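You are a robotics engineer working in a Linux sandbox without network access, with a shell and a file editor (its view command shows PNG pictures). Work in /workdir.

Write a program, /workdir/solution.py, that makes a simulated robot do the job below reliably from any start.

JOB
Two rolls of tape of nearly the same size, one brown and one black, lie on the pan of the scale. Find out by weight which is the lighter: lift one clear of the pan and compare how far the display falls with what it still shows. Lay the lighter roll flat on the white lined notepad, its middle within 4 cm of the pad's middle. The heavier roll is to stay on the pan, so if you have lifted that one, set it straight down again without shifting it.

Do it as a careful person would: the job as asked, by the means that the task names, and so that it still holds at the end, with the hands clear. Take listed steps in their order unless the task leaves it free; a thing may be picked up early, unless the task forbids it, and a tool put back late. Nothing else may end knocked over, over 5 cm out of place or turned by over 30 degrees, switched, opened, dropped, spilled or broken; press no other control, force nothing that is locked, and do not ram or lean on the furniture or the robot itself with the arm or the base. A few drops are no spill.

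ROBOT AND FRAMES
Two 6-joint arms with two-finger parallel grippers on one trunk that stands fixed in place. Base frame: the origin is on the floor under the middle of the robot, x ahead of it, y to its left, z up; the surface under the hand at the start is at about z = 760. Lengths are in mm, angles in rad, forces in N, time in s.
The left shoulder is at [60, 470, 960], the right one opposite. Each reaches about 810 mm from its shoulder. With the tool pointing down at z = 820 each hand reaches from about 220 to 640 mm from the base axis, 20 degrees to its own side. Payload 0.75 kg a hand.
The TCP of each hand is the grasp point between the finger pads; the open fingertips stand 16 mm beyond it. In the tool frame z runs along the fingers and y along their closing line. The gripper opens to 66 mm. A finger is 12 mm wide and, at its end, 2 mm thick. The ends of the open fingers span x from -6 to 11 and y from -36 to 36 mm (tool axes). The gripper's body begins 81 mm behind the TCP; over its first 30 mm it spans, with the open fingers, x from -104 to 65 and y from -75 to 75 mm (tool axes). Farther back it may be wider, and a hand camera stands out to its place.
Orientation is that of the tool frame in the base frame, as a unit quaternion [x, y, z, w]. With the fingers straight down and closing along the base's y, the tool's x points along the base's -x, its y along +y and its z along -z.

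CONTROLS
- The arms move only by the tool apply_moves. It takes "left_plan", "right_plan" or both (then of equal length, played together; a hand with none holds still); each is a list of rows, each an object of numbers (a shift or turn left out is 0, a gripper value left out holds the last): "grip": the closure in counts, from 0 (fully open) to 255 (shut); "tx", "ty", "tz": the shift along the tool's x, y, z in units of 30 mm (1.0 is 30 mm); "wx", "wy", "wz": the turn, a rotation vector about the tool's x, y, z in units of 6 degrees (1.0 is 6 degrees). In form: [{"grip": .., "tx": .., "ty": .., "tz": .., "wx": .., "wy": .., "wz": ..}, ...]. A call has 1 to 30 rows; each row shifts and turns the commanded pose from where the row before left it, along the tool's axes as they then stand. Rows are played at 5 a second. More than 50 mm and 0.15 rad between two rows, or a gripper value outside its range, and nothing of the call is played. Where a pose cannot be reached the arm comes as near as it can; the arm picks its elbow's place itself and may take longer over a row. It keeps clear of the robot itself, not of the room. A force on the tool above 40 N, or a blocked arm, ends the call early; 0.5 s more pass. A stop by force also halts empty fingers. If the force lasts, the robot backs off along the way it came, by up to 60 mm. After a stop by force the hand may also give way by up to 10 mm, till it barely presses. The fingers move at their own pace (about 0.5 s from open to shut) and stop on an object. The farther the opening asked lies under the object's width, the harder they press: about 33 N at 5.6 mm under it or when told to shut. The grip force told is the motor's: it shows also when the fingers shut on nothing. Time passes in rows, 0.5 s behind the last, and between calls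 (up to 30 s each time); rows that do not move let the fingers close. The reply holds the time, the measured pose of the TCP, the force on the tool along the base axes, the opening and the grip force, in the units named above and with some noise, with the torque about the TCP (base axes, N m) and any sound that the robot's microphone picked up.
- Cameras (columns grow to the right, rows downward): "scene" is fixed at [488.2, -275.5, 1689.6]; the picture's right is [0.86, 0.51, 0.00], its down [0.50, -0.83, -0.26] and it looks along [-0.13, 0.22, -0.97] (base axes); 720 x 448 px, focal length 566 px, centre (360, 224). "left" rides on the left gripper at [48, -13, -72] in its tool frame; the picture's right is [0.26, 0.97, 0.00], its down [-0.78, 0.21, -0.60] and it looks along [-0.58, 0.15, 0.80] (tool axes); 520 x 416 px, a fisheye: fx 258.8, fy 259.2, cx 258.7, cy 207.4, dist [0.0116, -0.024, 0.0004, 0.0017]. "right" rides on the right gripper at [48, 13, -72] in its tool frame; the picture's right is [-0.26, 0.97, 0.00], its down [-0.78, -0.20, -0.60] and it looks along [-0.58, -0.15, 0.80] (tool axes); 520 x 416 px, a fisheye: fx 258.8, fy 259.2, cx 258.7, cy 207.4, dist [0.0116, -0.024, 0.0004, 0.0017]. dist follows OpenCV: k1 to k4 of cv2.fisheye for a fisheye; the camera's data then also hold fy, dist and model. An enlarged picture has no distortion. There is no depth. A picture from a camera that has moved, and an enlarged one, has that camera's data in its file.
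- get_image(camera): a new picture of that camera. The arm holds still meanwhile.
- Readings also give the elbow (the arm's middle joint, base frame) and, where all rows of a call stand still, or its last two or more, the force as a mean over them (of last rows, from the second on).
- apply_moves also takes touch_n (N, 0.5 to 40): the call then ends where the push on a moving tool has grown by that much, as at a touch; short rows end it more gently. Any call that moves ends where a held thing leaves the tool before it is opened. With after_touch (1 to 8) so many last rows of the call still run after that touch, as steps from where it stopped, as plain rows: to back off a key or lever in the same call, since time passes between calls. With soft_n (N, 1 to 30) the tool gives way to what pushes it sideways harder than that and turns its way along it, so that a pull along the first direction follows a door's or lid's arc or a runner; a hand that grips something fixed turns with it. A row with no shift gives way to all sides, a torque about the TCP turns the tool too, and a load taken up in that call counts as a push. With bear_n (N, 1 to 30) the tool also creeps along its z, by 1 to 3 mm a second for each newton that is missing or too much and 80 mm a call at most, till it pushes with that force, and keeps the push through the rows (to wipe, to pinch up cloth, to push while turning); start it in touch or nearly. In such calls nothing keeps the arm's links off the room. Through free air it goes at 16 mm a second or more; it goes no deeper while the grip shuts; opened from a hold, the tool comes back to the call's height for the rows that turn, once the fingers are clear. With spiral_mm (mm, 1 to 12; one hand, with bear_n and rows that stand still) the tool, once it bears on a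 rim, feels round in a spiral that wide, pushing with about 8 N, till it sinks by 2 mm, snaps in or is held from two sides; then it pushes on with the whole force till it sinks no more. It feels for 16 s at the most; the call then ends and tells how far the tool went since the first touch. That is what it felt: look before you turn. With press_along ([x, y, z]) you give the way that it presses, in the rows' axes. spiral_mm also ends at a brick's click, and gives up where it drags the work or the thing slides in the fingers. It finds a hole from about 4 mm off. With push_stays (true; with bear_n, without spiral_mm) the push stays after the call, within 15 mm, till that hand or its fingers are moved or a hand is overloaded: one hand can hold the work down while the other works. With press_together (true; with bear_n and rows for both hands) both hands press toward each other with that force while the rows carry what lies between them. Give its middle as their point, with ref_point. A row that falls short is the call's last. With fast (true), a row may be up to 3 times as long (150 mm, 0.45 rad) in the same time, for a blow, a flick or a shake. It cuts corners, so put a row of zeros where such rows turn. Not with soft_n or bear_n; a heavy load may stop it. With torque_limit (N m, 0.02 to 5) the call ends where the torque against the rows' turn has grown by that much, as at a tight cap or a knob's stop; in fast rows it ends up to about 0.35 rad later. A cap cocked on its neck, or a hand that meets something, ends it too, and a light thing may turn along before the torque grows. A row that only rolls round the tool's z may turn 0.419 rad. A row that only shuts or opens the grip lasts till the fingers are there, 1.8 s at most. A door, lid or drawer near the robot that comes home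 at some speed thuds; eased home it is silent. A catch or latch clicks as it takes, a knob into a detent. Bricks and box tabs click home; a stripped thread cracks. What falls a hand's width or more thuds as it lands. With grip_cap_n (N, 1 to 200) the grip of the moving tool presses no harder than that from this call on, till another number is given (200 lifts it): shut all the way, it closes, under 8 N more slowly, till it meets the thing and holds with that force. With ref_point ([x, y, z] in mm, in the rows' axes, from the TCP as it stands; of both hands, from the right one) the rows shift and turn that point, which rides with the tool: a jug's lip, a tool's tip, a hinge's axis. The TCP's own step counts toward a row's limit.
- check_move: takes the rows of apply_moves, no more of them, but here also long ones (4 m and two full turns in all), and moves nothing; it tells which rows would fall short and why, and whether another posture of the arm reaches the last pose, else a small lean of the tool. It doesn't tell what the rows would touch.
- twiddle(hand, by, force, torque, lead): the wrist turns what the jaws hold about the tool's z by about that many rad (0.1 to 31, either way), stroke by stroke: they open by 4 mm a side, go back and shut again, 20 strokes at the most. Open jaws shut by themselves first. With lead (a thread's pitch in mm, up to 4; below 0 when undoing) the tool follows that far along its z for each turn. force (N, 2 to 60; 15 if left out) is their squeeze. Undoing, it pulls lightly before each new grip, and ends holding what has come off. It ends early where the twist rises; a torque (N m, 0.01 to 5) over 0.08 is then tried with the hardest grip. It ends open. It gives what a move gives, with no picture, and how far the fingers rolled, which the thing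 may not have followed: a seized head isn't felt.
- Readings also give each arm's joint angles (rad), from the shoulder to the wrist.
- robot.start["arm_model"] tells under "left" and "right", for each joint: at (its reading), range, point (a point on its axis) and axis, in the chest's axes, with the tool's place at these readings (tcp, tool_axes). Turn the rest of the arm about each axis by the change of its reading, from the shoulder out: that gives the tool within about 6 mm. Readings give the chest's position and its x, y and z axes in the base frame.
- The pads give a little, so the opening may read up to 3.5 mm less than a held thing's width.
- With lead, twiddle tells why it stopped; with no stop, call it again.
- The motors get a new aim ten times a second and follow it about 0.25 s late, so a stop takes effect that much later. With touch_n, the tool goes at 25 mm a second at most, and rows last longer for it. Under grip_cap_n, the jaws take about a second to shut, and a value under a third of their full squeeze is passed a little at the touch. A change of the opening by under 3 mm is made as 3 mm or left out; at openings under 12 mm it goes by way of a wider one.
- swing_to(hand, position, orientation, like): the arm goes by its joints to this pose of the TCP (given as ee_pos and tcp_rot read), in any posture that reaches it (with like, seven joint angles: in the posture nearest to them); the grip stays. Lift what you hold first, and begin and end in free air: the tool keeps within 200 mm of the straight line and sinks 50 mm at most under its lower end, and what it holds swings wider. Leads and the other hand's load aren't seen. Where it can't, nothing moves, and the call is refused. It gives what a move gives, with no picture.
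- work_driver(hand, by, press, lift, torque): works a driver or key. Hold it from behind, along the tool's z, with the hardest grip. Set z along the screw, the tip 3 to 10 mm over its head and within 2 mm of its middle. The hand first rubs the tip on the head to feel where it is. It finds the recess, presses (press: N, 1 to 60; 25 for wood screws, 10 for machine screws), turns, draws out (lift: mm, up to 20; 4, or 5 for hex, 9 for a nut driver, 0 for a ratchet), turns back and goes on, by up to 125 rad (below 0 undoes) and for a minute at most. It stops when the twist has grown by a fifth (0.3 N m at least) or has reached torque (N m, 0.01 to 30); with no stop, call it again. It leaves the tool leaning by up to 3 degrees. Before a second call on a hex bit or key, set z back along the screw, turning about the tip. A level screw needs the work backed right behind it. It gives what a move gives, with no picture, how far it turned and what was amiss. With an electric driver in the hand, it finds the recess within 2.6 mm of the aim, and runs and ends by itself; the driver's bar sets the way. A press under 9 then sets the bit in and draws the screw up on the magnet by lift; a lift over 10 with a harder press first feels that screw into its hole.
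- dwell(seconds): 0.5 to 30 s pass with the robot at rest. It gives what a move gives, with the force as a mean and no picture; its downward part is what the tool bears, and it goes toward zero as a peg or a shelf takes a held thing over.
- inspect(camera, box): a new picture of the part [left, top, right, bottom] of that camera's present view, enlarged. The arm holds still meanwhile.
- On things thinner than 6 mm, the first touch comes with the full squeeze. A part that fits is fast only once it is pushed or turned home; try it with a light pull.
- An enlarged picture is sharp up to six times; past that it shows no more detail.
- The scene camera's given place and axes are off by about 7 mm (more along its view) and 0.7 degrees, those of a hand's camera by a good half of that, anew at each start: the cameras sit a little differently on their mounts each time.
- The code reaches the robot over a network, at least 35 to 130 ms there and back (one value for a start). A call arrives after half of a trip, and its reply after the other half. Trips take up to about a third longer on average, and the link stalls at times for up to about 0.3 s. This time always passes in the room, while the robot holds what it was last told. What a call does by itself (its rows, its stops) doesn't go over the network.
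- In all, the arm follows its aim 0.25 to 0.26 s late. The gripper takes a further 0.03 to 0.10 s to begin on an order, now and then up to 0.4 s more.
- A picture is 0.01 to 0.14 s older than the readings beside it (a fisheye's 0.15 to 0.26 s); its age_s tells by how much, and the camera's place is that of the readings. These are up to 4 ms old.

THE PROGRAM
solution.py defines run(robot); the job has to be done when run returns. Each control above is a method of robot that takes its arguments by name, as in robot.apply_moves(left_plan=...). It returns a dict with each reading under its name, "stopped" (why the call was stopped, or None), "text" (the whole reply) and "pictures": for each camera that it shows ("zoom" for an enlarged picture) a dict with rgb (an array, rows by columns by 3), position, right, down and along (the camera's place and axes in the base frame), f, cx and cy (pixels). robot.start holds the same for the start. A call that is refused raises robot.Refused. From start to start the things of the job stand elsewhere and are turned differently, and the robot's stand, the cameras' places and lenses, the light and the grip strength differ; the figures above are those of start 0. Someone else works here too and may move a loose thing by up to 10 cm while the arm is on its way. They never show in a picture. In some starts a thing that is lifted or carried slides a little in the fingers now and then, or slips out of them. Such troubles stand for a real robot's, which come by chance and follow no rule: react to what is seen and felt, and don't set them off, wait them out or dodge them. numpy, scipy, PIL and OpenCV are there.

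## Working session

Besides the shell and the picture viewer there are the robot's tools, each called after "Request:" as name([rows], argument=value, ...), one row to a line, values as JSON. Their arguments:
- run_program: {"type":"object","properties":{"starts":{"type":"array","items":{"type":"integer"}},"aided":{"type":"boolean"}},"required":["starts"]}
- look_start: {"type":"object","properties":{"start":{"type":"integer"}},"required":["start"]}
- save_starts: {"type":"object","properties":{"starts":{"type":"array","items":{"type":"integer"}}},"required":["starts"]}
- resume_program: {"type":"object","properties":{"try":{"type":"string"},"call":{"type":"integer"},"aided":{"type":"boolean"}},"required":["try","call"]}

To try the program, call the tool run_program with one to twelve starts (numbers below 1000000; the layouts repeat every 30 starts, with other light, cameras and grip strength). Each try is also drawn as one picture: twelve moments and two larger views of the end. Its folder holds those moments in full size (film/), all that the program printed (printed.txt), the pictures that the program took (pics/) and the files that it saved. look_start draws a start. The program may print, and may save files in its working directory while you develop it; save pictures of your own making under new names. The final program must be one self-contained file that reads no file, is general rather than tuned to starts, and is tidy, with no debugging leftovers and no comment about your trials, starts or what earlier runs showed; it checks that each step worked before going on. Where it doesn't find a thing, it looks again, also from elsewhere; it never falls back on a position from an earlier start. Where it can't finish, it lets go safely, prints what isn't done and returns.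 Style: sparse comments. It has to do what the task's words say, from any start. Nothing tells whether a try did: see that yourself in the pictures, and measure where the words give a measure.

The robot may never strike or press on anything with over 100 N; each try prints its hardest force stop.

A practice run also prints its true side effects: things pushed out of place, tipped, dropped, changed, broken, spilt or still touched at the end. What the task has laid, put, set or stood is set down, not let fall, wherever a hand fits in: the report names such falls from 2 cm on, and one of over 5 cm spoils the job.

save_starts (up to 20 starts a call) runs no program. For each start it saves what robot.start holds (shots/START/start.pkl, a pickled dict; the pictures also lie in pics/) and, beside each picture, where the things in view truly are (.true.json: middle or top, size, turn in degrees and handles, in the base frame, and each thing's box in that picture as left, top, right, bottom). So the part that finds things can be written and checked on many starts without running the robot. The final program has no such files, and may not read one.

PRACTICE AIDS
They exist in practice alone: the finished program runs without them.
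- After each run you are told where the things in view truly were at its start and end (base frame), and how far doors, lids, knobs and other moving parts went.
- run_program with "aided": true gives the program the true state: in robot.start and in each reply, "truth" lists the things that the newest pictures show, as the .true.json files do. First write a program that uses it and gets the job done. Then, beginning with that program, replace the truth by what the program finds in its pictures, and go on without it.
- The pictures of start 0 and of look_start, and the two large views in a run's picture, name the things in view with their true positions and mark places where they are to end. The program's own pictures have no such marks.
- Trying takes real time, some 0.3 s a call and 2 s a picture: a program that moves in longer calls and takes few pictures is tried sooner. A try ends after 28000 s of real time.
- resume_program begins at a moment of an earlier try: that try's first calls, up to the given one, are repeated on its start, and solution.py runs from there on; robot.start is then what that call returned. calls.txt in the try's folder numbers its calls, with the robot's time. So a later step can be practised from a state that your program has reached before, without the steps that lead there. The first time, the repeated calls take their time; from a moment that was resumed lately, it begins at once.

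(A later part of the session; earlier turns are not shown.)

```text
truly, at the end (base frame, mm): brown parcel tape middle [490.0, -112.0, 889.0], turned -90.0 degrees; dispatch pad middle [323.0, 54.0, 764.0], turned -75.0 degrees; parcel scale tare button middle [346.0, -252.0, 824.0], slid to -0.0 (shut 0.0, open 2.0); duct tape middle [490.0, -272.0, 889.0], turned -90.0 degrees; parcel scale middle [490.0, -192.0, 970.0], turned -90.0 degrees; shipping label middle [505.0, 115.0, 761.0], its own corners [[464.0, 52.0, 761.0], [540.0, 48.0, 761.0], [546.0, 178.0, 761.0], [470.0, 182.0, 761.0]], 100% lying open; amber parcel tape middle [318.0, 329.0, 782.0], turned -90.0 degrees; mat grip pack middle [463.0, 301.0, 776.0], turned -93.0 degrees; mat grip pack middle [459.0, 301.0, 768.0], turned -93.0 degrees; mat grip pack middle [461.0, 346.0, 776.0], turned -93.0 degrees; black divider board middle [472.0, 397.0, 835.0], turned -111.0 degrees; mat grip pack middle [469.0, 345.0, 768.0], turned -93.0 degrees
truly, parts that move: parcel scale tare button slides from 0 (shut) to 2 (open) mm: -0 at the start, -0 to -0 on the way, -0 at the end
Traceback (most recent call last):
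  File "solution.py", line 915, in run
    job.deliver(job.weigh())
                ~~~~~~~~~^^
  File "solution.py", line 959, in g
    log(name, [x for x in a if isinstance(x, (str, int))], _tr()); r = f(self, *a, **k)
                                                                       ~^^^^^^^^^^^^^^^
  File "solution.py", line 771, in weigh
    total = self.grams()
  File "solution.py", line 959, in g
    log(name, [x for x in a if isinstance(x, (str, int))], _tr()); r = f(self, *a, **k)
                                                                       ~^^^^^^^^^^^^^^^
  File "solution.py", line 757, in grams
    self.watch_display(attempt)
    ~~~~~~~~~~~~~~~~~~^^^^^^^^^
  File "solution.py", line 959, in g
    log(name, [x for x in a if isinstance(x, (str, int))], _tr()); r = f(self, *a, **k)
                                                                       ~^^^^^^^^^^^^^^^
  File "solution.py", line 747, in watch_display
    self.left.travel(place, tool_axes(bearing(display - place) - 0.2, np.radians(40)))
    ~~~~~~~~~~~~~~~~^^^^^^^^^^^^^^^^^^^^^^^^^^^^^^^^^^^^^^^^^^^^^^^^^^^^^^^^^^^^^^^^^^
  File "solution.py", line 597, in travel
    self.move(place, axes, 30, opening)
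    ~~~~~~~~~^^^^^^^^^^^^^^^^^^^^^^^^^^
TypeError: _move2() takes from 2 to 3 positional arguments but 5 were given

start 202: the program crashed; ended at 1 s after 3 calls; force stops 0; side effects: none; picture: runs/009_start202/film.png
truly, at the start (base frame, mm): brown parcel tape middle [490.0, -64.0, 889.0], turned -90.0 degrees; dispatch pad middle [360.0, 146.0, 764.0], turned -90.0 degrees; amber parcel tape middle [318.0, 329.0, 782.0], turned -90.0 degrees; black divider board middle [472.0, 397.0, 835.0], turned -111.0 degrees; mat grip pack middle [463.0, 301.0, 776.0], turned -93.0 degrees; mat grip pack middle [461.0, 346.0, 776.0], turned -93.0 degrees; yellow parcel tape middle [336.0, 434.0, 784.0], turned -90.0 degrees; mat grip pack middle [469.0, 345.0, 768.0], turned -93.0 degrees; shipping label middle [505.0, 115.0, 761.0], its own corners [[464.0, 52.0, 761.0], [540.0, 48.0, 761.0], [546.0, 178.0, 761.0], [470.0, 182.0, 761.0]], 100% lying open; black grip box middle [497.0, 367.0, 797.0], turned -93.0 degrees; mat grip pack middle [471.0, 390.0, 776.0], turned -93.0 degrees
truly, at the end (base frame, mm): brown parcel tape middle [490.0, -64.0, 889.0], turned -90.0 degrees; dispatch pad middle [360.0, 146.0, 764.0], turned -90.0 degrees; amber parcel tape middle [318.0, 329.0, 782.0], turned -90.0 degrees; black divider board middle [472.0, 397.0, 835.0], turned -111.0 degrees; mat grip pack middle [463.0, 301.0, 776.0], turned -93.0 degrees; mat grip pack middle [461.0, 346.0, 776.0], turned -93.0 degrees; yellow parcel tape middle [336.0, 434.0, 784.0], turned -90.0 degrees; mat grip pack middle [469.0, 345.0, 768.0], turned -93.0 degrees; shipping label middle [505.0, 115.0, 761.0], its own corners [[464.0, 52.0, 761.0],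 [540.0, 48.0, 761.0], [546.0, 178.0, 761.0], [470.0, 182.0, 761.0]], 100% lying open; black grip box middle [497.0, 367.0, 797.0], turned -93.0 degrees; mat grip pack middle [471.0, 390.0, 776.0], turned -93.0 degrees
Traceback (most recent call last):
  File "solution.py", line 915, in run
    job.deliver(job.weigh())
                ~~~~~~~~~^^
  File "solution.py", line 959, in g
    log(name, [x for x in a if isinstance(x, (str, int))], _tr()); r = f(self, *a, **k)
                                                                       ~^^^^^^^^^^^^^^^
  File "solution.py", line 771, in weigh
    total = self.grams()
  File "solution.py", line 959, in g
    log(name, [x for x in a if isinstance(x, (str, int))], _tr()); r = f(self, *a, **k)
                                                                       ~^^^^^^^^^^^^^^^
  File "solution.py", line 757, in grams
    self.watch_display(attempt)
    ~~~~~~~~~~~~~~~~~~^^^^^^^^^
  File "solution.py", line 959, in g
    log(name, [x for x in a if isinstance(x, (str, int))], _tr()); r = f(self, *a, **k)
                                                                       ~^^^^^^^^^^^^^^^
  File "solution.py", line 747, in watch_display
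    self.left.travel(place, tool_axes(bearing(display - place) - 0.2, np.radians(40)))
    ~~~~~~~~~~~~~~~~^^^^^^^^^^^^^^^^^^^^^^^^^^^^^^^^^^^^^^^^^^^^^^^^^^^^^^^^^^^^^^^^^^
  File "solution.py", line 597, in travel
    self.move(place, axes, 30, opening)
    ~~~~~~~~~^^^^^^^^^^^^^^^^^^^^^^^^^^
TypeError: _move2() takes from 2 to 3 positional arguments but 5 were given

start 233: the program crashed; ended at 1 s after 3 calls; force stops 0; side effects: none; picture: runs/009_start233/film.png
truly, at the start (base frame, mm): brown parcel tape middle [540.0, -76.0, 889.0], turned -90.0 degrees; dispatch pad middle [410.0, 134.0, 764.0], turned -90.0 degrees; amber parcel tape middle [368.0, 329.0, 782.0], turned -90.0 degrees; black divider board middle [522.0, 397.0, 835.0], turned -111.0 degrees; mat grip pack middle [513.0, 301.0, 776.0], turned -93.0 degrees; mat grip pack middle [511.0, 346.0, 776.0], turned -93.0 degrees; yellow parcel tape middle [386.0, 434.0, 784.0], turned -90.0 degrees; mat grip pack middle [519.0, 345.0, 768.0], turned -93.0 degrees; black grip box middle [547.0, 367.0, 797.0], turned -93.0 degrees; mat grip pack middle [521.0, 390.0, 776.0], turned -93.0 degrees; shipping label middle [555.0, 115.0, 761.0], its own corners [[514.0, 52.0, 761.0], [590.0, 48.0, 761.0], [596.0, 178.0, 761.0], [520.0, 182.0, 761.0]], 100% lying open; mat grip pack middle [517.0, 390.0, 768.0], turned -93.0 degrees; orange crayon marker middle [609.0, 356.0, 774.0], turned 177.0 degrees
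truly, at the end (base frame, mm): brown parcel tape middle [540.0, -76.0, 889.0], turned -90.0 degrees; dispatch pad middle [410.0, 134.0, 764.0], turned -90.0 degrees; amber parcel tape middle [368.0, 329.0, 782.0], turned -90.0 degrees; black divider board middle [522.0, 397.0, 835.0], turned -111.0 degrees; mat grip pack middle [513.0, 301.0, 776.0], turned -93.0 degrees; mat grip pack middle [511.0, 346.0, 776.0], turned -93.0 degrees; yellow parcel tape middle [386.0, 434.0, 784.0], turned -90.0 degrees; mat grip pack middle [519.0, 345.0, 768.0], turned -93.0 degrees; black grip box middle [547.0, 367.0, 797.0], turned -93.0 degrees; mat grip pack middle [521.0, 390.0, 776.0], turned -93.0 degrees; shipping label middle [555.0, 115.0, 761.0], its own corners [[514.0, 52.0, 761.0], [590.0, 48.0, 761.0], [596.0, 178.0, 761.0], [520.0, 182.0, 761.0]], 100% lying open; mat grip pack middle [517.0, 390.0, 768.0], turned -93.0 degrees; orange crayon marker middle [609.0, 356.0, 774.0], turned 177.0 degrees
Traceback (most recent call last):
  File "solution.py", line 915, in run
    job.deliver(job.weigh())
                ~~~~~~~~~^^
  File "solution.py", line 959, in g
    log(name, [x for x in a if isinstance(x, (str, int))], _tr()); r = f(self, *a, **k)
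                                                                       ~^^^^^^^^^^^^^^^
  File "solution.py", line 771, in weigh
    total = self.grams()
  File "solution.py", line 959, in g
    log(name, [x for x in a if isinstance(x, (str, int))], _tr()); r = f(self, *a, **k)
                                                                       ~^^^^^^^^^^^^^^^
  File "solution.py", line 757, in grams
    self.watch_display(attempt)
    ~~~~~~~~~~~~~~~~~~^^^^^^^^^
  File "solution.py", line 959, in g
    log(name, [x for x in a if isinstance(x, (str, int))], _tr()); r = f(self, *a, **k)
                                                                       ~^^^^^^^^^^^^^^^
  File "solution.py", line 747, in watch_display
    self.left.travel(place, tool_axes(bearing(display - place) - 0.2, np.radians(40)))
    ~~~~~~~~~~~~~~~~^^^^^^^^^^^^^^^^^^^^^^^^^^^^^^^^^^^^^^^^^^^^^^^^^^^^^^^^^^^^^^^^^^
  File "solution.py", line 597, in travel
    self.move(place, axes, 30, opening)
    ~~~~~~~~~^^^^^^^^^^^^^^^^^^^^^^^^^^
TypeError: _move2() takes from 2 to 3 positional arguments but 5 were given

start 264: the program crashed; ended at 0 s after 1 calls; force stops 0; side effects: none; picture: runs/009_start264/film.png
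truly, at the start (base frame, mm): brown parcel tape middle [440.0, -158.0, 889.0], turned -90.0 degrees; dispatch pad middle [256.0, 60.0, 764.0], turned -170.0 degrees; duct tape middle [440.0, -318.0, 889.0], turned -90.0 degrees; parcel scale middle [440.0, -238.0, 970.0], turned -90.0 degrees; parcel scale tare button middle [296.0, -298.0, 824.0], slid to -0.0 (shut 0.0, open 2.0); shipping label middle [455.0, 115.0, 761.0], its own corners [[414.0, 52.0, 761.0], [490.0, 48.0, 761.0], [496.0, 178.0, 761.0], [420.0, 182.0, 761.0]], 100% lying open; amber parcel tape middle [268.0, 329.0, 782.0], turned -90.0 degrees; mat grip pack middle [413.0, 301.0, 776.0], turned -93.0 degrees; mat grip pack middle [411.0, 346.0, 776.0], turned -93.0 degrees; black divider board middle [422.0, 397.0, 835.0], turned -111.0 degrees
truly, at the end (base frame, mm): brown parcel tape middle [440.0, -158.0, 889.0], turned -90.0 degrees; dispatch pad middle [256.0, 60.0, 764.0], turned -170.0 degrees; duct tape middle [440.0, -318.0, 889.0], turned -90.0 degrees; parcel scale middle [440.0, -238.0, 970.0], turned -90.0 degrees; parcel scale tare button middle [296.0, -298.0, 824.0], slid to -0.0 (shut 0.0, open 2.0); shipping label middle [455.0, 115.0, 761.0], its own corners [[414.0, 52.0, 761.0], [490.0, 48.0, 761.0], [496.0, 178.0, 761.0], [420.0, 182.0, 761.0]], 100% lying open; amber parcel tape middle [268.0, 329.0, 782.0], turned -90.0 degrees; mat grip pack middle [413.0, 301.0, 776.0], turned -93.0 degrees; mat grip pack middle [411.0, 346.0, 776.0], turned -93.0 degrees; black divider board middle [422.0, 397.0, 835.0], turned -111.0 degrees
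truly, parts that move: parcel scale tare button slides from 0 (shut) to 2 (open) mm: -0 at the start, -0 to -0 on the way, -0 at the end
Traceback (most recent call last):
  File "solution.py", line 914, in run
    job.survey()
    ~~~~~~~~~~^^
  File "solution.py", line 959, in g
    log(name, [x for x in a if isinstance(x, (str, int))], _tr()); r = f(self, *a, **k)
                                                                       ~^^^^^^^^^^^^^^^
  File "solution.py", line 738, in survey
    self.search_roll(name, [PAN_Z])
    ~~~~~~~~~~~~~~~~^^^^^^^^^^^^^^^
  File "solution.py", line 959, in g
    log(name, [x for x in a if isinstance(x, (str, int))], _tr()); r = f(self, *a, **k)
                                                                       ~^^^^^^^^^^^^^^^
  File "solution.py", line 731, in search_roll
    self.rolls[name] = self.search(f"{name} roll", finder, self.rolls.get(name))
                       ~~~~~~~~~~~^^^^^^^^^^^^^^^^^^^^^^^^^^^^^^^^^^^^^^^^^^^^^^
  File "solution.py", line 719, in search
    for view, hand in self.views(near):
                      ~~~~~~~~~~^^^^^^
  File "solution.py", line 708, in views
    self.park()
    ~~~~~~~~~^^
  File "solution.py", line 792, in park
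    hand.park()
    ~~~~~~~~~^^
  File "solution.py", line 602, in park
    self.travel(place, tool_axes(0, 0.2))
    ~~~~~~~~~~~^^^^^^^^^^^^^^^^^^^^^^^^^^
  File "solution.py", line 597, in travel
    self.move(place, axes, 30, opening)
    ~~~~~~~~~^^^^^^^^^^^^^^^^^^^^^^^^^^
TypeError: _move2() takes from 2 to 3 positional arguments but 5 were given

start 295: the program crashed; ended at 1 s after 3 calls; force stops 0; side effects: none; picture: runs/009_start295/film.png
truly, at the start (base frame, mm): brown parcel tape middle [490.0, -292.0, 889.0], turned -90.0 degrees; dispatch pad middle [367.0, 56.0, 764.0], turned 108.0 degrees; duct tape middle [490.0, -452.0, 889.0], turned -90.0 degrees; parcel scale tare button middle [346.0, -432.0, 824.0], slid to -0.0 (shut 0.0, open 2.0); parcel scale middle [490.0, -372.0, 970.0], turned -90.0 degrees; shipping label middle [505.0, 115.0, 761.0], its own corners [[464.0, 52.0, 761.0], [540.0, 48.0, 761.0], [546.0, 178.0, 761.0], [470.0, 182.0, 761.0]], 100% lying open; amber parcel tape middle [318.0, 329.0, 782.0], turned -90.0 degrees
truly, at the end (base frame, mm): brown parcel tape middle [490.0, -292.0, 889.0], turned -90.0 degrees; dispatch pad middle [367.0, 56.0, 764.0], turned 108.0 degrees; duct tape middle [490.0, -452.0, 889.0], turned -90.0 degrees; parcel scale tare button middle [346.0, -432.0, 824.0], slid to -0.0 (shut 0.0, open 2.0); parcel scale middle [490.0, -372.0, 970.0], turned -90.0 degrees; shipping label middle [505.0, 115.0, 761.0], its own corners [[464.0, 52.0, 761.0], [540.0, 48.0, 761.0], [546.0, 178.0, 761.0], [470.0, 182.0, 761.0]], 100% lying open; amber parcel tape middle [318.0, 329.0, 782.0], turned -90.0 degrees
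truly, parts that move: parcel scale tare button slides from 0 (shut) to 2 (open) mm: -0 at the start, -0 to -0 on the way, -0 at the end
Traceback (most recent call last):
  File "solution.py", line 915, in run
    job.deliver(job.weigh())
                ~~~~~~~~~^^
  File "solution.py", line 959, in g
    log(name, [x for x in a if isinstance(x, (str, int))], _tr()); r = f(self, *a, **k)
                                                                       ~^^^^^^^^^^^^^^^
  File "solution.py", line 771, in weigh
    total = self.grams()
  File "solution.py", line 959, in g
    log(name, [x for x in a if isinstance(x, (str, int))], _tr()); r = f(self, *a, **k)
                                                                       ~^^^^^^^^^^^^^^^
  File "solution.py", line 757, in grams
    self.watch_display(attempt)
    ~~~~~~~~~~~~~~~~~~^^^^^^^^^
  File "solution.py", line 959, in g
    log(name, [x for x in a if isinstance(x, (str, int))], _tr()); r = f(self, *a, **k)
                                                                       ~^^^^^^^^^^^^^^^
  File "solution.py", line 747, in watch_display
    self.left.travel(place, tool_axes(bearing(display - place) - 0.2, np.radians(40)))
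    ~~~~~~~~~~~~~~~~^^^^^^^^^^^^^^^^^^^^^^^^^^^^^^^^^^^^^^^^^^^^^^^^^^^^^^^^^^^^^^^^^^
  File "solution.py", line 597, in travel
    self.move(place, axes, 30, opening)
    ~~~~~~~~~^^^^^^^^^^^^^^^^^^^^^^^^^^
TypeError: _move2() takes from 2 to 3 positional arguments but 5 were given

start 326: the program crashed; ended at 1 s after 2 calls; force stops 0; side effects: none; picture: runs/009_start326/film.png
truly, at the start (base frame, mm): brown parcel tape middle [490.0, -298.0, 889.0], turned -90.0 degrees; dispatch pad middle [414.0, -87.0, 764.0], turned -78.0 degrees; black divider board middle [472.0, 397.0, 835.0], turned -111.0 degrees; yellow parcel tape middle [336.0, 434.0, 784.0], turned -90.0 degrees; white ballpoint pen middle [382.0, 491.0, 766.0], turned -93.0 degrees; mat grip pack middle [469.0, 435.0, 776.0], turned -93.0 degrees; mat grip pack middle [471.0, 390.0, 776.0], turned -93.0 degrees; black grip box middle [497.0, 367.0, 797.0], turned -93.0 degrees; mat grip pack middle [461.0, 346.0, 776.0], turned -93.0 degrees; amber parcel tape middle [318.0, 329.0, 782.0], turned -90.0 degrees; white ballpoint pen middle [532.0, 473.0, 766.0], turned -91.0 degrees; mat grip pack middle [469.0, 345.0, 768.0], turned -93.0 degrees; mat grip pack middle [463.0, 301.0, 776.0], turned -93.0 degrees; duct tape middle [490.0, -458.0, 889.0], turned -90.0 degrees; orange crayon marker middle [559.0, 356.0, 774.0], turned 177.0 degrees; parcel scale tare button middle [346.0, -438.0, 824.0], slid to -0.0 (shut 0.0, open 2.0)
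truly, at the end (base frame, mm): brown parcel tape middle [490.0, -298.0, 889.0], turned -90.0 degrees; dispatch pad middle [414.0, -87.0, 764.0], turned -78.0 degrees; black divider board middle [472.0, 397.0, 835.0], turned -111.0 degrees; yellow parcel tape middle [336.0, 434.0, 784.0], turned -90.0 degrees; white ballpoint pen middle [382.0, 491.0, 766.0], turned -93.0 degrees; mat grip pack middle [469.0, 435.0, 776.0], turned -93.0 degrees; mat grip pack middle [471.0, 390.0, 776.0], turned -93.0 degrees; black grip box middle [497.0, 367.0, 797.0], turned -93.0 degrees; mat grip pack middle [461.0, 346.0, 776.0], turned -93.0 degrees; amber parcel tape middle [318.0, 329.0, 782.0], turned -90.0 degrees; white ballpoint pen middle [532.0, 473.0, 766.0], turned -91.0 degrees; mat grip pack middle [469.0, 345.0, 768.0], turned -93.0 degrees; mat grip pack middle [463.0, 301.0, 776.0], turned -93.0 degrees; duct tape middle [490.0, -458.0, 889.0], turned -90.0 degrees; orange crayon marker middle [559.0, 356.0, 774.0], turned 177.0 degrees; parcel scale tare button middle [346.0, -438.0, 824.0], slid to -0.0 (shut 0.0, open 2.0)
truly, parts that move: parcel scale tare button slides from 0 (shut) to 2 (open) mm: -0 at the start, -0 to -0 on the way, -0 at the end
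Traceback (most recent call last):
  File "solution.py", line 914, in run
    job.survey()
    ~~~~~~~~~~^^
  File "solution.py", line 959, in g
    log(name, [x for x in a if isinstance(x, (str, int))], _tr()); r = f(self, *a, **k)
                                                                       ~^^^^^^^^^^^^^^^
  File "solution.py", line 738, in survey
    self.search_roll(name, [PAN_Z])
    ~~~~~~~~~~~~~~~~^^^^^^^^^^^^^^^
  File "solution.py", line 959, in g
    log(name, [x for x in a if isinstance(x, (str, int))], _tr()); r = f(self, *a, **k)
                                                                       ~^^^^^^^^^^^^^^^
  File "solution.py", line 731, in search_roll
    self.rolls[name] = self.search(f"{name} roll", finder, self.rolls.get(name))
                       ~~~~~~~~~~~^^^^^^^^^^^^^^^^^^^^^^^^^^^^^^^^^^^^^^^^^^^^^^
  File "solution.py", line 719, in search
    for view, hand in self.views(near):
                      ~~~~~~~~~~^^^^^^
  File "solution.py", line 708, in views
    self.park()
    ~~~~~~~~~^^
  File "solution.py", line 792, in park
    hand.park()
    ~~~~~~~~~^^
  File "solution.py", line 602, in park
    self.travel(place, tool_axes(0, 0.2))
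    ~~~~~~~~~~~^^^^^^^^^^^^^^^^^^^^^^^^^^
  File "solution.py", line 597, in travel
    self.move(place, axes, 30, opening)
    ~~~~~~~~~^^^^^^^^^^^^^^^^^^^^^^^^^^
TypeError: _move2() takes from 2 to 3 positional arguments but 5 were given

start 357: the program crashed; ended at 1 s after 3 calls; force stops 0; side effects: none; picture: runs/009_start357/film.png
truly, at the start (base frame, mm): brown parcel tape middle [490.0, -53.0, 889.0], turned -90.0 degrees; dispatch pad middle [360.0, 157.0, 764.0], turned -90.0 degrees; amber parcel tape middle [318.0, 329.0, 782.0], turned -90.0 degrees; mat grip pack middle [463.0, 301.0, 776.0], turned -93.0 degrees; black divider board middle [472.0, 397.0, 835.0], turned -112.0 degrees; shipping label middle [505.0, 115.0, 761.0], its own corners [[464.0, 52.0, 761.0], [540.0, 48.0, 761.0], [546.0, 178.0, 761.0], [470.0, 182.0, 761.0]], 100% lying open; mat grip pack middle [461.0, 346.0, 776.0], turned -93.0 degrees; mat grip pack middle [469.0, 345.0, 768.0], turned -93.0 degrees; yellow parcel tape middle [336.0, 434.0, 784.0], turned -90.0 degrees; black grip box middle [497.0, 367.0, 797.0], turned -93.0 degrees; mat grip pack middle [471.0, 390.0, 776.0], turned -93.0 degrees
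truly, at the end (base frame, mm): brown parcel tape middle [490.0, -53.0, 889.0], turned -90.0 degrees; dispatch pad middle [360.0, 157.0, 764.0], turned -90.0 degrees; amber parcel tape middle [318.0, 329.0, 782.0], turned -90.0 degrees; mat grip pack middle [463.0, 301.0, 776.0], turned -93.0 degrees; black divider board middle [472.0, 397.0, 835.0], turned -112.0 degrees; shipping label middle [505.0, 115.0, 761.0], its own corners [[464.0, 52.0, 761.0], [540.0, 48.0, 761.0], [546.0, 178.0, 761.0], [470.0, 182.0, 761.0]], 100% lying open; mat grip pack middle [461.0, 346.0, 776.0], turned -93.0 degrees; mat grip pack middle [469.0, 345.0, 768.0], turned -93.0 degrees; yellow parcel tape middle [336.0, 434.0, 784.0], turned -90.0 degrees; black grip box middle [497.0, 367.0, 797.0], turned -93.0 degrees; mat grip pack middle [471.0, 390.0, 776.0], turned -93.0 degrees
Traceback (most recent call last):
  File "solution.py", line 915, in run
    job.deliver(job.weigh())
                ~~~~~~~~~^^
  File "solution.py", line 959, in g
    log(name, [x for x in a if isinstance(x, (str, int))], _tr()); r = f(self, *a, **k)
                                                                       ~^^^^^^^^^^^^^^^
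  File "solution.py", line 771, in weigh
    total = self.grams()
  File "solution.py", line 959, in g
    log(name, [x for x in a if isinstance(x, (str, int))], _tr()); r = f(self, *a, **k)
                                                                       ~^^^^^^^^^^^^^^^
  File "solution.py", line 757, in grams
    self.watch_display(attempt)
    ~~~~~~~~~~~~~~~~~~^^^^^^^^^
  File "solution.py", line 959, in g
    log(name, [x for x in a if isinstance(x, (str, int))], _tr()); r = f(self, *a, **k)
                                                                       ~^^^^^^^^^^^^^^^
  File "solution.py", line 747, in watch_display
    self.left.travel(place, tool_axes(bearing(display - place) - 0.2, np.radians(40)))
    ~~~~~~~~~~~~~~~~^^^^^^^^^^^^^^^^^^^^^^^^^^^^^^^^^^^^^^^^^^^^^^^^^^^^^^^^^^^^^^^^^^
  File "solution.py", line 597, in travel
    self.move(place, axes, 30, opening)
    ~~~~~~~~~^^^^^^^^^^^^^^^^^^^^^^^^^^
TypeError: _move2() takes from 2 to 3 positional arguments but 5 were given

start 388: the program crashed; ended at 0 s after 1 calls; force stops 0; side effects: none; picture: runs/009_start388/film.png
truly, at the start (base frame, mm): brown parcel tape middle [440.0, -127.0, 889.0], turned -90.0 degrees; dispatch pad middle [314.0, 55.0, 764.0], turned 91.0 degrees; duct tape middle [440.0, -287.0, 889.0], turned -90.0 degrees; parcel scale tare button middle [296.0, -267.0, 824.0], slid to -0.0 (shut 0.0, open 2.0); parcel scale middle [440.0, -207.0, 970.0], turned -90.0 degrees; shipping label middle [455.0, 115.0, 761.0], its own corners [[414.0, 52.0, 761.0], [490.0, 48.0, 761.0], [496.0, 178.0, 761.0], [420.0, 182.0, 761.0]], 100% lying open; amber parcel tape middle [268.0, 329.0, 782.0], turned -90.0 degrees; mat grip pack middle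 [413.0, 301.0, 776.0], turned -93.0 degrees; mat grip pack middle [411.0, 346.0, 776.0], turned -93.0 degrees; black divider board middle [422.0, 397.0, 835.0], turned -111.0 degrees; black grip box middle [447.0, 367.0, 797.0], turned -93.0 degrees
truly, at the end (base frame, mm): brown parcel tape middle [440.0, -127.0, 889.0], turned -90.0 degrees; dispatch pad middle [314.0, 55.0, 764.0], turned 91.0 degrees; duct tape middle [440.0, -287.0, 889.0], turned -90.0 degrees; parcel scale tare button middle [296.0, -267.0, 824.0], slid to -0.0 (shut 0.0, open 2.0); parcel scale middle [440.0, -207.0, 970.0], turned -90.0 degrees; shipping label middle [455.0, 115.0, 761.0], its own corners [[414.0, 52.0, 761.0], [490.0, 48.0, 761.0], [496.0, 178.0, 761.0], [420.0, 182.0, 761.0]], 100% lying open; amber parcel tape middle [268.0, 329.0, 782.0], turned -90.0 degrees; mat grip pack middle [413.0, 301.0, 776.0], turned -93.0 degrees; mat grip pack middle [411.0, 346.0, 776.0], turned -93.0 degrees; black divider board middle [422.0, 397.0, 835.0], turned -111.0 degrees; black grip box middle [447.0, 367.0, 797.0], turned -93.0 degrees
truly, parts that move: parcel scale tare button slides from 0 (shut) to 2 (open) mm: -0 at the start, -0 to -0 on the way, -0 at the end
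Traceback (most recent call last):
  File "solution.py", line 914, in run
    job.survey()
    ~~~~~~~~~~^^
  File "solution.py", line 959, in g
    log(name, [x for x in a if isinstance(x, (str, int))], _tr()); r = f(self, *a, **k)
                                                                       ~^^^^^^^^^^^^^^^
  File "solution.py", line 738, in survey
    self.search_roll(name, [PAN_Z])
    ~~~~~~~~~~~~~~~~^^^^^^^^^^^^^^^
  File "solution.py", line 959, in g
    log(name, [x for x in a if isinstance(x, (str, int))], _tr()); r = f(self, *a, **k)
                                                                       ~^^^^^^^^^^^^^^^
  File "solution.py", line 731, in search_roll
    self.rolls[name] = self.search(f"{name} roll", finder, self.rolls.get(name))
                       ~~~~~~~~~~~^^^^^^^^^^^^^^^^^^^^^^^^^^^^^^^^^^^^^^^^^^^^^^
  File "solution.py", line 719, in search
    for view, hand in self.views(near):
                      ~~~~~~~~~~^^^^^^
  File "solution.py", line 708, in views
    self.park()
    ~~~~~~~~~^^
  File "solution.py", line 792, in park
    hand.park()
    ~~~~~~~~~^^
  File "solution.py", line 602, in park
    self.travel(place, tool_axes(0, 0.2))
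    ~~~~~~~~~~~^^^^^^^^^^^^^^^^^^^^^^^^^^
  File "solution.py", line 597, in travel
    self.move(place, axes, 30, opening)
    ~~~~~~~~~^^^^^^^^^^^^^^^^^^^^^^^^^^
TypeError: _move2() takes from 2 to 3 positional arguments but 5 were given

start 419: the program crashed; ended at 1 s after 3 calls; force stops 0; side effects: none; picture: runs/009_start419/film.png
truly, at the start (base frame, mm): brown parcel tape middle [440.0, -338.0, 889.0], turned -90.0 degrees; dispatch pad middle [327.0, -24.0, 764.0], turned 13.0 degrees; black divider board middle [422.0, 347.0, 835.0], turned -111.0 degrees; mat grip pack middle [419.0, 385.0, 776.0], turned -93.0 degrees; white ballpoint pen middle [332.0, 441.0, 766.0], turned -93.0 degrees; mat grip pack middle [416.0, 385.0, 768.0], turned -93.0 degrees; white ballpoint pen middle [482.0, 423.0, 766.0], turned -91.0 degrees; yellow parcel tape middle [286.0, 384.0, 784.0], turned -90.0 degrees; mat grip pack middle [421.0, 340.0, 776.0], turned -93.0 degrees; mat grip pack middle [417.0, 340.0, 768.0], turned -93.0 degrees; black grip box middle [447.0, 317.0, 797.0], turned -93.0 degrees; mat grip pack middle [411.0, 296.0, 776.0], turned -93.0 degrees; small white box middle [577.0, 393.0, 774.0], turned -94.0 degrees; orange crayon marker middle [509.0, 306.0, 774.0], turned 177.0 degrees; mat grip pack middle [413.0, 251.0, 776.0], turned -93.0 degrees; amber parcel tape middle [268.0, 279.0, 782.0], turned -90.0 degrees
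truly, at the end (base frame, mm): brown parcel tape middle [440.0, -338.0, 889.0], turned -90.0 degrees; dispatch pad middle [327.0, -24.0, 764.0], turned 13.0 degrees; black divider board middle [422.0, 347.0, 835.0], turned -111.0 degrees; mat grip pack middle [419.0, 385.0, 776.0], turned -93.0 degrees; white ballpoint pen middle [332.0, 441.0, 766.0], turned -93.0 degrees; mat grip pack middle [416.0, 385.0, 768.0], turned -93.0 degrees; white ballpoint pen middle [482.0, 423.0, 766.0], turned -91.0 degrees; yellow parcel tape middle [286.0, 384.0, 784.0], turned -90.0 degrees; mat grip pack middle [421.0, 340.0, 776.0], turned -93.0 degrees; mat grip pack middle [417.0, 340.0, 768.0], turned -93.0 degrees; black grip box middle [447.0, 317.0, 797.0], turned -93.0 degrees; mat grip pack middle [411.0, 296.0, 776.0], turned -93.0 degrees; small white box middle [577.0, 393.0, 774.0], turned -94.0 degrees; orange crayon marker middle [509.0, 306.0, 774.0], turned 177.0 degrees; mat grip pack middle [413.0, 251.0, 776.0], turned -93.0 degrees; amber parcel tape middle [268.0, 279.0, 782.0], turned -90.0 degrees
Traceback (most recent call last):
  File "solution.py", line 915, in run
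    job.deliver(job.weigh())
                ~~~~~~~~~^^
  File "solution.py", line 959, in g
    log(name, [x for x in a if isinstance(x, (str, int))], _tr()); r = f(self, *a, **k)
                                                                       ~^^^^^^^^^^^^^^^
  File "solution.py", line 771, in weigh
    total = self.grams()
  File "solution.py", line 959, in g
    log(name, [x for x in a if isinstance(x, (str, int))], _tr()); r = f(self, *a, **k)
                                                                       ~^^^^^^^^^^^^^^^
  File "solution.py", line 757, in grams
    self.watch_display(attempt)
    ~~~~~~~~~~~~~~~~~~^^^^^^^^^
  File "solution.py", line 959, in g
    log(name, [x for x in a if isinstance(x, (str, int))], _tr()); r = f(self, *a, **k)
                                                                       ~^^^^^^^^^^^^^^^
  File "solution.py", line 747, in watch_display
    self.left.travel(place, tool_axes(bearing(display - place) - 0.2, np.radians(40)))
    ~~~~~~~~~~~~~~~~^^^^^^^^^^^^^^^^^^^^^^^^^^^^^^^^^^^^^^^^^^^^^^^^^^^^^^^^^^^^^^^^^^
  File "solution.py", line 597, in travel
    self.move(place, axes, 30, opening)
    ~~~~~~~~~^^^^^^^^^^^^^^^^^^^^^^^^^^
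TypeError: _move2() takes from 2 to 3 positional arguments but 5 were given
```

```bash
cd /workdir && cat dev/dbg.py && cat dev/p0_head.py dev/p4_arm.py
```

```text
np.set_printoptions(precision=1, suppress=True, linewidth=200)
TRUTH = {}
_log = open('log.txt', 'w')
def log(*a): print(*a, file=_log, flush=True)
def _truth(r):
    for t in r.get('truth') or []:
        o = TRUTH.get(t['name'])
        if o and t['name'] in ('duct tape', 'dispatch pad', 'parcel scale', 'shipping label') and 'centre' in t and np.linalg.norm(np.subtract(o['centre'], t['centre'])) > 8: log('  MOVED', t['name'], o['centre'], t['centre'])
        TRUTH[t['name']] = t
def _tr():
    return ' '.join(f"{n[:3]}{[int(c) for c in TRUTH[n]['centre']]}{TRUTH[n].get('tilt')}" for n in ('brown parcel tape', 'duct tape', 'dispatch pad') if n in TRUTH)
_call = Rig.call
def _call2(self, control, **a):
    s = _call(self, control, **a); _truth(self.readings)
    t = [l for l in self.readings['text'].split('\n') if any(k in l.lower() for k in ('sound', 'heard', 'short', 'thud', 'micro'))]
    if s or t: log('  !!', s, t)
    return s
Rig.call = _call2
_move = Hand.move
def _move2(self, place, axes=None, **k):
    s = _move(self, place, axes, **k)
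    rot = np.degrees(rotvec(self.axes @ axes.T)) if axes is not None else ''
    log(f"  t{self.rig.readings['clock']} {self.side[0]} to {place} err {self.place - place} {rot} F {self.reading('wrist_force')} w {self.reading('gripper_width')} {self.reading('grasp_force')}", _tr())
    return s
Hand.move = _move2
def _wrap(name):
    f = globals()[name]
    def g(view, *a, **k):
        r = f(view, *a, **k)
        log(f"  {name} {'hand' if view.fisheye else 'fixed'}", a[0] if a and isinstance(a[0], str) else '', (r.place, round(r.support, 2), np.degrees(np.cross(UP, r.axes[:, 2]))[:2]) if isinstance(r, Sighting) else r)
        return r
    globals()[name] = g
for _n in ('find_roll', 'find_pad', 'read_grams'): _wrap(_n)
def _trace(name):
    f = getattr(Job, name)
    def g(self, *a, **k):
        log(name, [x for x in a if isinstance(x, (str, int))], _tr()); r = f(self, *a, **k)
        if r is not None: log(name, '->', r)
        return r
    setattr(Job, name, g)
for _n in list(vars(Job)):
    if _n not in ('__init__', 'scene', 'free_hands', 'views', 'search', 'planner', 'goal', 'holding', 'park') and callable(getattr(Job, _n)) and not _n.startswith('_'): _trace(_n)
_play = Hand.play
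def _play2(self, aims, *a, **k):
    s = _play(self, aims, *a, **k)
    if len(aims) == 2: log(f"   step gap {self.place - self.aim[0]} F {self.reading('wrist_force')}", _tr())
    return s
Hand.play = _play2

_so = Hand.set_opening
def _so2(self, o):
    _so(self, o); log('   opening', o, self.reading('gripper_width'), self.place, _tr())
Hand.set_opening = _so2
"""Weigh two rolls of tape against each other and lay the lighter one on the notepad.

The right hand takes a roll by its wall; the left hand's camera reads the display.
Lengths are in mm, angles in rad. A roll's place is the middle of its top face.
"""
from collections import namedtuple

import cv2
import numpy as np
from scipy.ndimage import maximum_filter
from scipy.spatial.transform import Rotation

UP = np.array([0.0, 0.0, 1.0])
TABLE_Z, PAD_Z, PAN_Z = 760.0, 768.0, 865.0
PAD_HALF = np.array([74.0, 52.5])
ROLL_HEIGHT, BORE, CORE = 48.0, 38.0, 41.0
RADIUS = {"brown": 54.3, "black": 57.5}
OTHER = {"brown": "black", "black": "brown"}
BENCH = ((200.0, 760.0), (-700.0, 330.0))
GRIP_DEPTH, GRIP_OPENING = 16.0, 50.0
TRIES = 5

# Corners of the scale's pan, sloping front, pole and display, from the middle of the rolls.
SCALE_BOXES = np.array([[(-100, -165, 0), (185, 165, PAN_Z)],
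                        [(-145, -165, 0), (-100, 165, 850)],
                        [(-190, -165, 0), (-145, 165, 825)],
                        [(130, -25, 0), (185, 25, 1070)],
                        [(125, -90, 1060), (190, 90, 1190)]])
DISPLAY = np.array([135.0, 0.0, 1125.0])
BASE_PLATE = ((-200, -700, 0), (185, 700, 840))

# The display's characters, 12 by 16 bits each.
@FONT@

Sighting = namedtuple("Sighting", "place axes support")
Hold = namedtuple("Hold", "hand grip yaw place")


class Unfinished(Exception):
    pass


def unit(v):
    return v / (np.linalg.norm(v, axis=-1, keepdims=True) + 1e-9)


def turn(rotvec):
    return cv2.Rodrigues(np.asarray(rotvec, float))[0]


def rotvec(matrix):
    return Rotation.from_matrix(matrix).as_rotvec()


def heading(yaw):
    return np.array([np.cos(yaw), np.sin(yaw), 0.0])


def bearing(v):
    return np.arctan2(v[1], v[0])


def apart(a, b):
    return np.hypot(*(a - b)[:2])


def tool_axes(yaw, lean):
    """Fingers down, leaning by `lean` toward `yaw`, closing level and across it."""
    return turn(UP * yaw) @ turn([0, np.pi - lean, 0])


class Chain:
    """Kinematics of one arm in the base frame."""

    JOINTS = [0, 1, 3, 4, 5, 6]

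    def __init__(self, start, side):
        model = start["arm_model"][side]
        chest, origin = np.array(start["chest axes"]).T, np.array(start["chest position"])
        self.zero = np.array(model["at"])[self.JOINTS]
        self.limits = np.array(model["range"])[self.JOINTS]
        self.points = np.array(model["point"])[self.JOINTS] @ chest.T + origin
        self.pivots = unit(np.array(model["axis"])[self.JOINTS] @ chest.T)
        self.tcp = chest @ model["tcp"] + origin
        self.axes = Rotation.from_matrix(chest @ np.array(model["tool_axes"]).T).as_matrix()
        self.shoulder = self.points[1]
        self.span = np.linalg.norm(np.diff(self.points[[1, 2, 4]], axis=0), axis=1).sum()
        self.hand_length = np.linalg.norm(self.tcp - self.points[4])

    def forward(self, angles):
        rotation, shift, points, pivots = np.eye(3), np.zeros(3), [], []
        for point, pivot, angle in zip(self.points, self.pivots, angles - self.zero):
            points.append(rotation @ point + shift)
            pivots.append(rotation @ pivot)
            rotation = rotation @ turn(pivot * angle)
            shift = points[-1] - rotation @ point
        return rotation @ self.tcp + shift, rotation @ self.axes, np.array(points), np.array(pivots)

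    def inverse(self, place, axes, angles):
        for _ in range(30):
            at, at_axes, points, pivots = self.forward(angles)
            error = np.r_[place - at, 200 * rotvec(axes @ at_axes.T)]
            if np.abs(error).max() < 0.05:
                break
            slopes = np.vstack([np.cross(pivots, at - points).T, 200 * pivots.T])
            step = np.linalg.solve(slopes.T @ slopes + 20 * np.eye(6), slopes.T @ error)
            angles = np.clip(angles + step / max(1, np.abs(step).max() / 0.3), *self.limits.T)
        return angles

    def spare_reach(self, place, axes):
        return self.span - np.linalg.norm(place - self.hand_length * axes[:, 2] - self.shoulder)


class Rig:
    """The robot with its latest readings."""

    def __init__(self, robot):
        self.robot = robot
        self.readings = robot.start

    def call(self, control, **arguments):
        self.readings = getattr(self.robot, control)(**arguments)
        return self.readings["stopped"]

    def view(self, camera):
        return View(self.robot.get_image(camera=camera)["pictures"][camera])

    def zoom(self, camera, box):
        return View(self.robot.inspect(camera=camera, box=box)["pictures"]["zoom"])


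class Hand:
    """Moves one tool along straight lines, leading each joint by what friction holds it back."""

    PLAY = np.array([0.002, 0.020, 0.010, 0.003, 0.006, 0.004])
    SAFE_Z = 1000.0

    def __init__(self, rig, side):
        self.rig, self.side = rig, side
        self.chain = Chain(rig.readings, side)
        self.sag = np.array([0, -0.010, 0, 0, -0.002, 0])
        self.level = np.eye(3)
        self.aim = self.place, self.read_axes

    def reading(self, name):
        return self.rig.readings[f"{self.side}_{name}"]

    @property
    def place(self):
        return np.array(self.reading("ee_pos"))

    @property
    def read_axes(self):
        return Rotation.from_quat(self.reading("tcp_rot")).as_matrix()

    @property
    def axes(self):
        return self.level @ self.read_axes

    @property
    def angles(self):
        rounded = np.array(self.reading("joint angles"))[Chain.JOINTS]
        return self.chain.inverse(self.place, self.read_axes, rounded)

    def lag(self):
        angles = self.angles
        return self.chain.inverse(*self.aim, angles) - angles

    def view(self):
        """A picture, its camera turned by the tool's known tilt from its readings."""
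        view = self.rig.view(self.side)
        view.position = self.place + self.level @ (view.position - self.place)
        view.axes = self.level @ view.axes
        return view

    def level_by(self, flat):
        """Learn the tool's tilt from a thing seen lying flat; return its corrected place."""
        change = turn(np.cross(flat.axes[:, 2], UP))
        self.level = change @ self.level
        return self.place + change @ (flat.place - self.place)

    def move(self, place, axes=None, step=25.0, opening=None, **options):
        """One straight move; returns why it was stopped, or None."""
        start, start_axes, angles = self.place, self.read_axes, self.angles
        swing = np.zeros(3) if axes is None else rotvec(self.level.T @ axes @ start_axes.T)
        count = int(max(np.linalg.norm(place - start) / step, np.linalg.norm(swing) / 0.09)) + 1
        lead, stuck_at, last_way = self.lag(), angles, np.zeros(6)
        ahead = np.maximum(lead, self.sag + self.PLAY)
        behind = np.minimum(lead, self.sag - self.PLAY)
        first, aims = angles, [self.aim]
        for share in np.arange(1, count + 1) / count:
            angles = self.chain.inverse(start + share * (place - start),
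                                        turn(share * swing) @ start_axes, angles)
            moving = np.abs(angles - stuck_at) > 0.003
            last_way = np.sign(angles - stuck_at) * moving
            lead = np.where(moving, np.where(last_way > 0, ahead, behind), lead)
            stuck_at = np.where(moving, angles, stuck_at)
            if len(aims) == 1:
                aims.append(self.chain.forward(first + lead)[:2])
            aims.append(self.chain.forward(angles + lead)[:2])
        stopped = self.play(aims, opening, **options)
        if not stopped and np.linalg.norm(self.place - place) < 15:
            miss = self.lag() - self.sag - last_way * self.PLAY
            self.sag = self.sag + 0.4 * miss * (last_way * (self.angles - first) > 0.002)
        return stopped

    def play(self, aims, opening=None, **options):
        rows, ends = [], []
        for (a, a_axes), (b, b_axes) in zip(aims, aims[1:]):
            swing = rotvec(a_axes.T @ b_axes)
            parts = int(max(np.linalg.norm(b - a) / 45, np.linalg.norm(swing) / 0.14)) + 1
            for k in range(parts):
                shift = (a_axes @ turn(swing * k / parts)).T @ (b - a) / parts
                values = np.r_[shift / 30, np.degrees(swing) / parts / 6]
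                rows.append(dict(zip(("tx", "ty", "tz", "wx", "wy", "wz"), values.tolist())))
                ends.append((a + (b - a) * (k + 1) / parts, a_axes @ turn(swing * (k + 1) / parts)))
        if opening is not None:
            rows[0]["grip"] = round(255 * (1 - opening / 66))
        for k in range(0, len(rows), 30):
            stopped = self.rig.call("apply_moves", **{f"{self.side}_plan": rows[k:k + 30]}, **options)
            if stopped:
                self.aim = self.place, self.read_axes
                return stopped
            self.aim = ends[k:k + 30][-1]
        return None

    def sink(self, lowest):
        """Go on down in short steps till the tool stays behind, then ease off."""
        free_gap = self.place[2] - self.aim[0][2]
        while self.place[2] > lowest:
            if self.play([self.aim, (self.aim[0] - 4 * UP, self.aim[1])]):
                return
            gap = self.place[2] - self.aim[0][2]
            if gap > free_gap + 5:
                self.play([self.aim, (self.aim[0] + (gap - free_gap) * UP, self.aim[1])])
                return
            free_gap = min(free_gap, gap)

    def within_reach(self, place, axes):
        """The place, drawn toward the shoulder as far as the arm needs it to be."""
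        short = max(0, 15 - self.chain.spare_reach(place, axes))
        return place - 1.2 * short * heading(bearing(place - self.chain.shoulder))

    def travel(self, place, axes, opening=None):
        """Go to a pose, if it is far then by way of a height that clears the rolls on the pan."""
        if apart(place, self.place) > 90:
            if self.place[2] < self.SAFE_Z - 20:
                self.move(self.within_reach(np.append(self.place[:2], self.SAFE_Z), self.axes))
            if place[2] < self.SAFE_Z - 20:
                self.move(self.within_reach(np.append(place[:2], self.SAFE_Z), axes), axes, 35, opening)
        self.move(place, axes, 30, opening)

    def park(self):
        place = self.chain.shoulder + (220, 90 * np.sign(self.chain.shoulder[1]), 110)
        if np.linalg.norm(self.place - place) > 20:
            self.travel(place, tool_axes(0, 0.2))

    def look_at(self, spot):
        yaw = bearing(spot - self.chain.shoulder)
        self.travel(np.append(spot[:2], 1040) - 180 * heading(yaw), tool_axes(yaw, 0.15))

    def set_opening(self, opening):
        row = {"grip": round(255 * (1 - opening / 66))}
        self.rig.call("apply_moves", **{f"{self.side}_plan": [row, {}]})
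```

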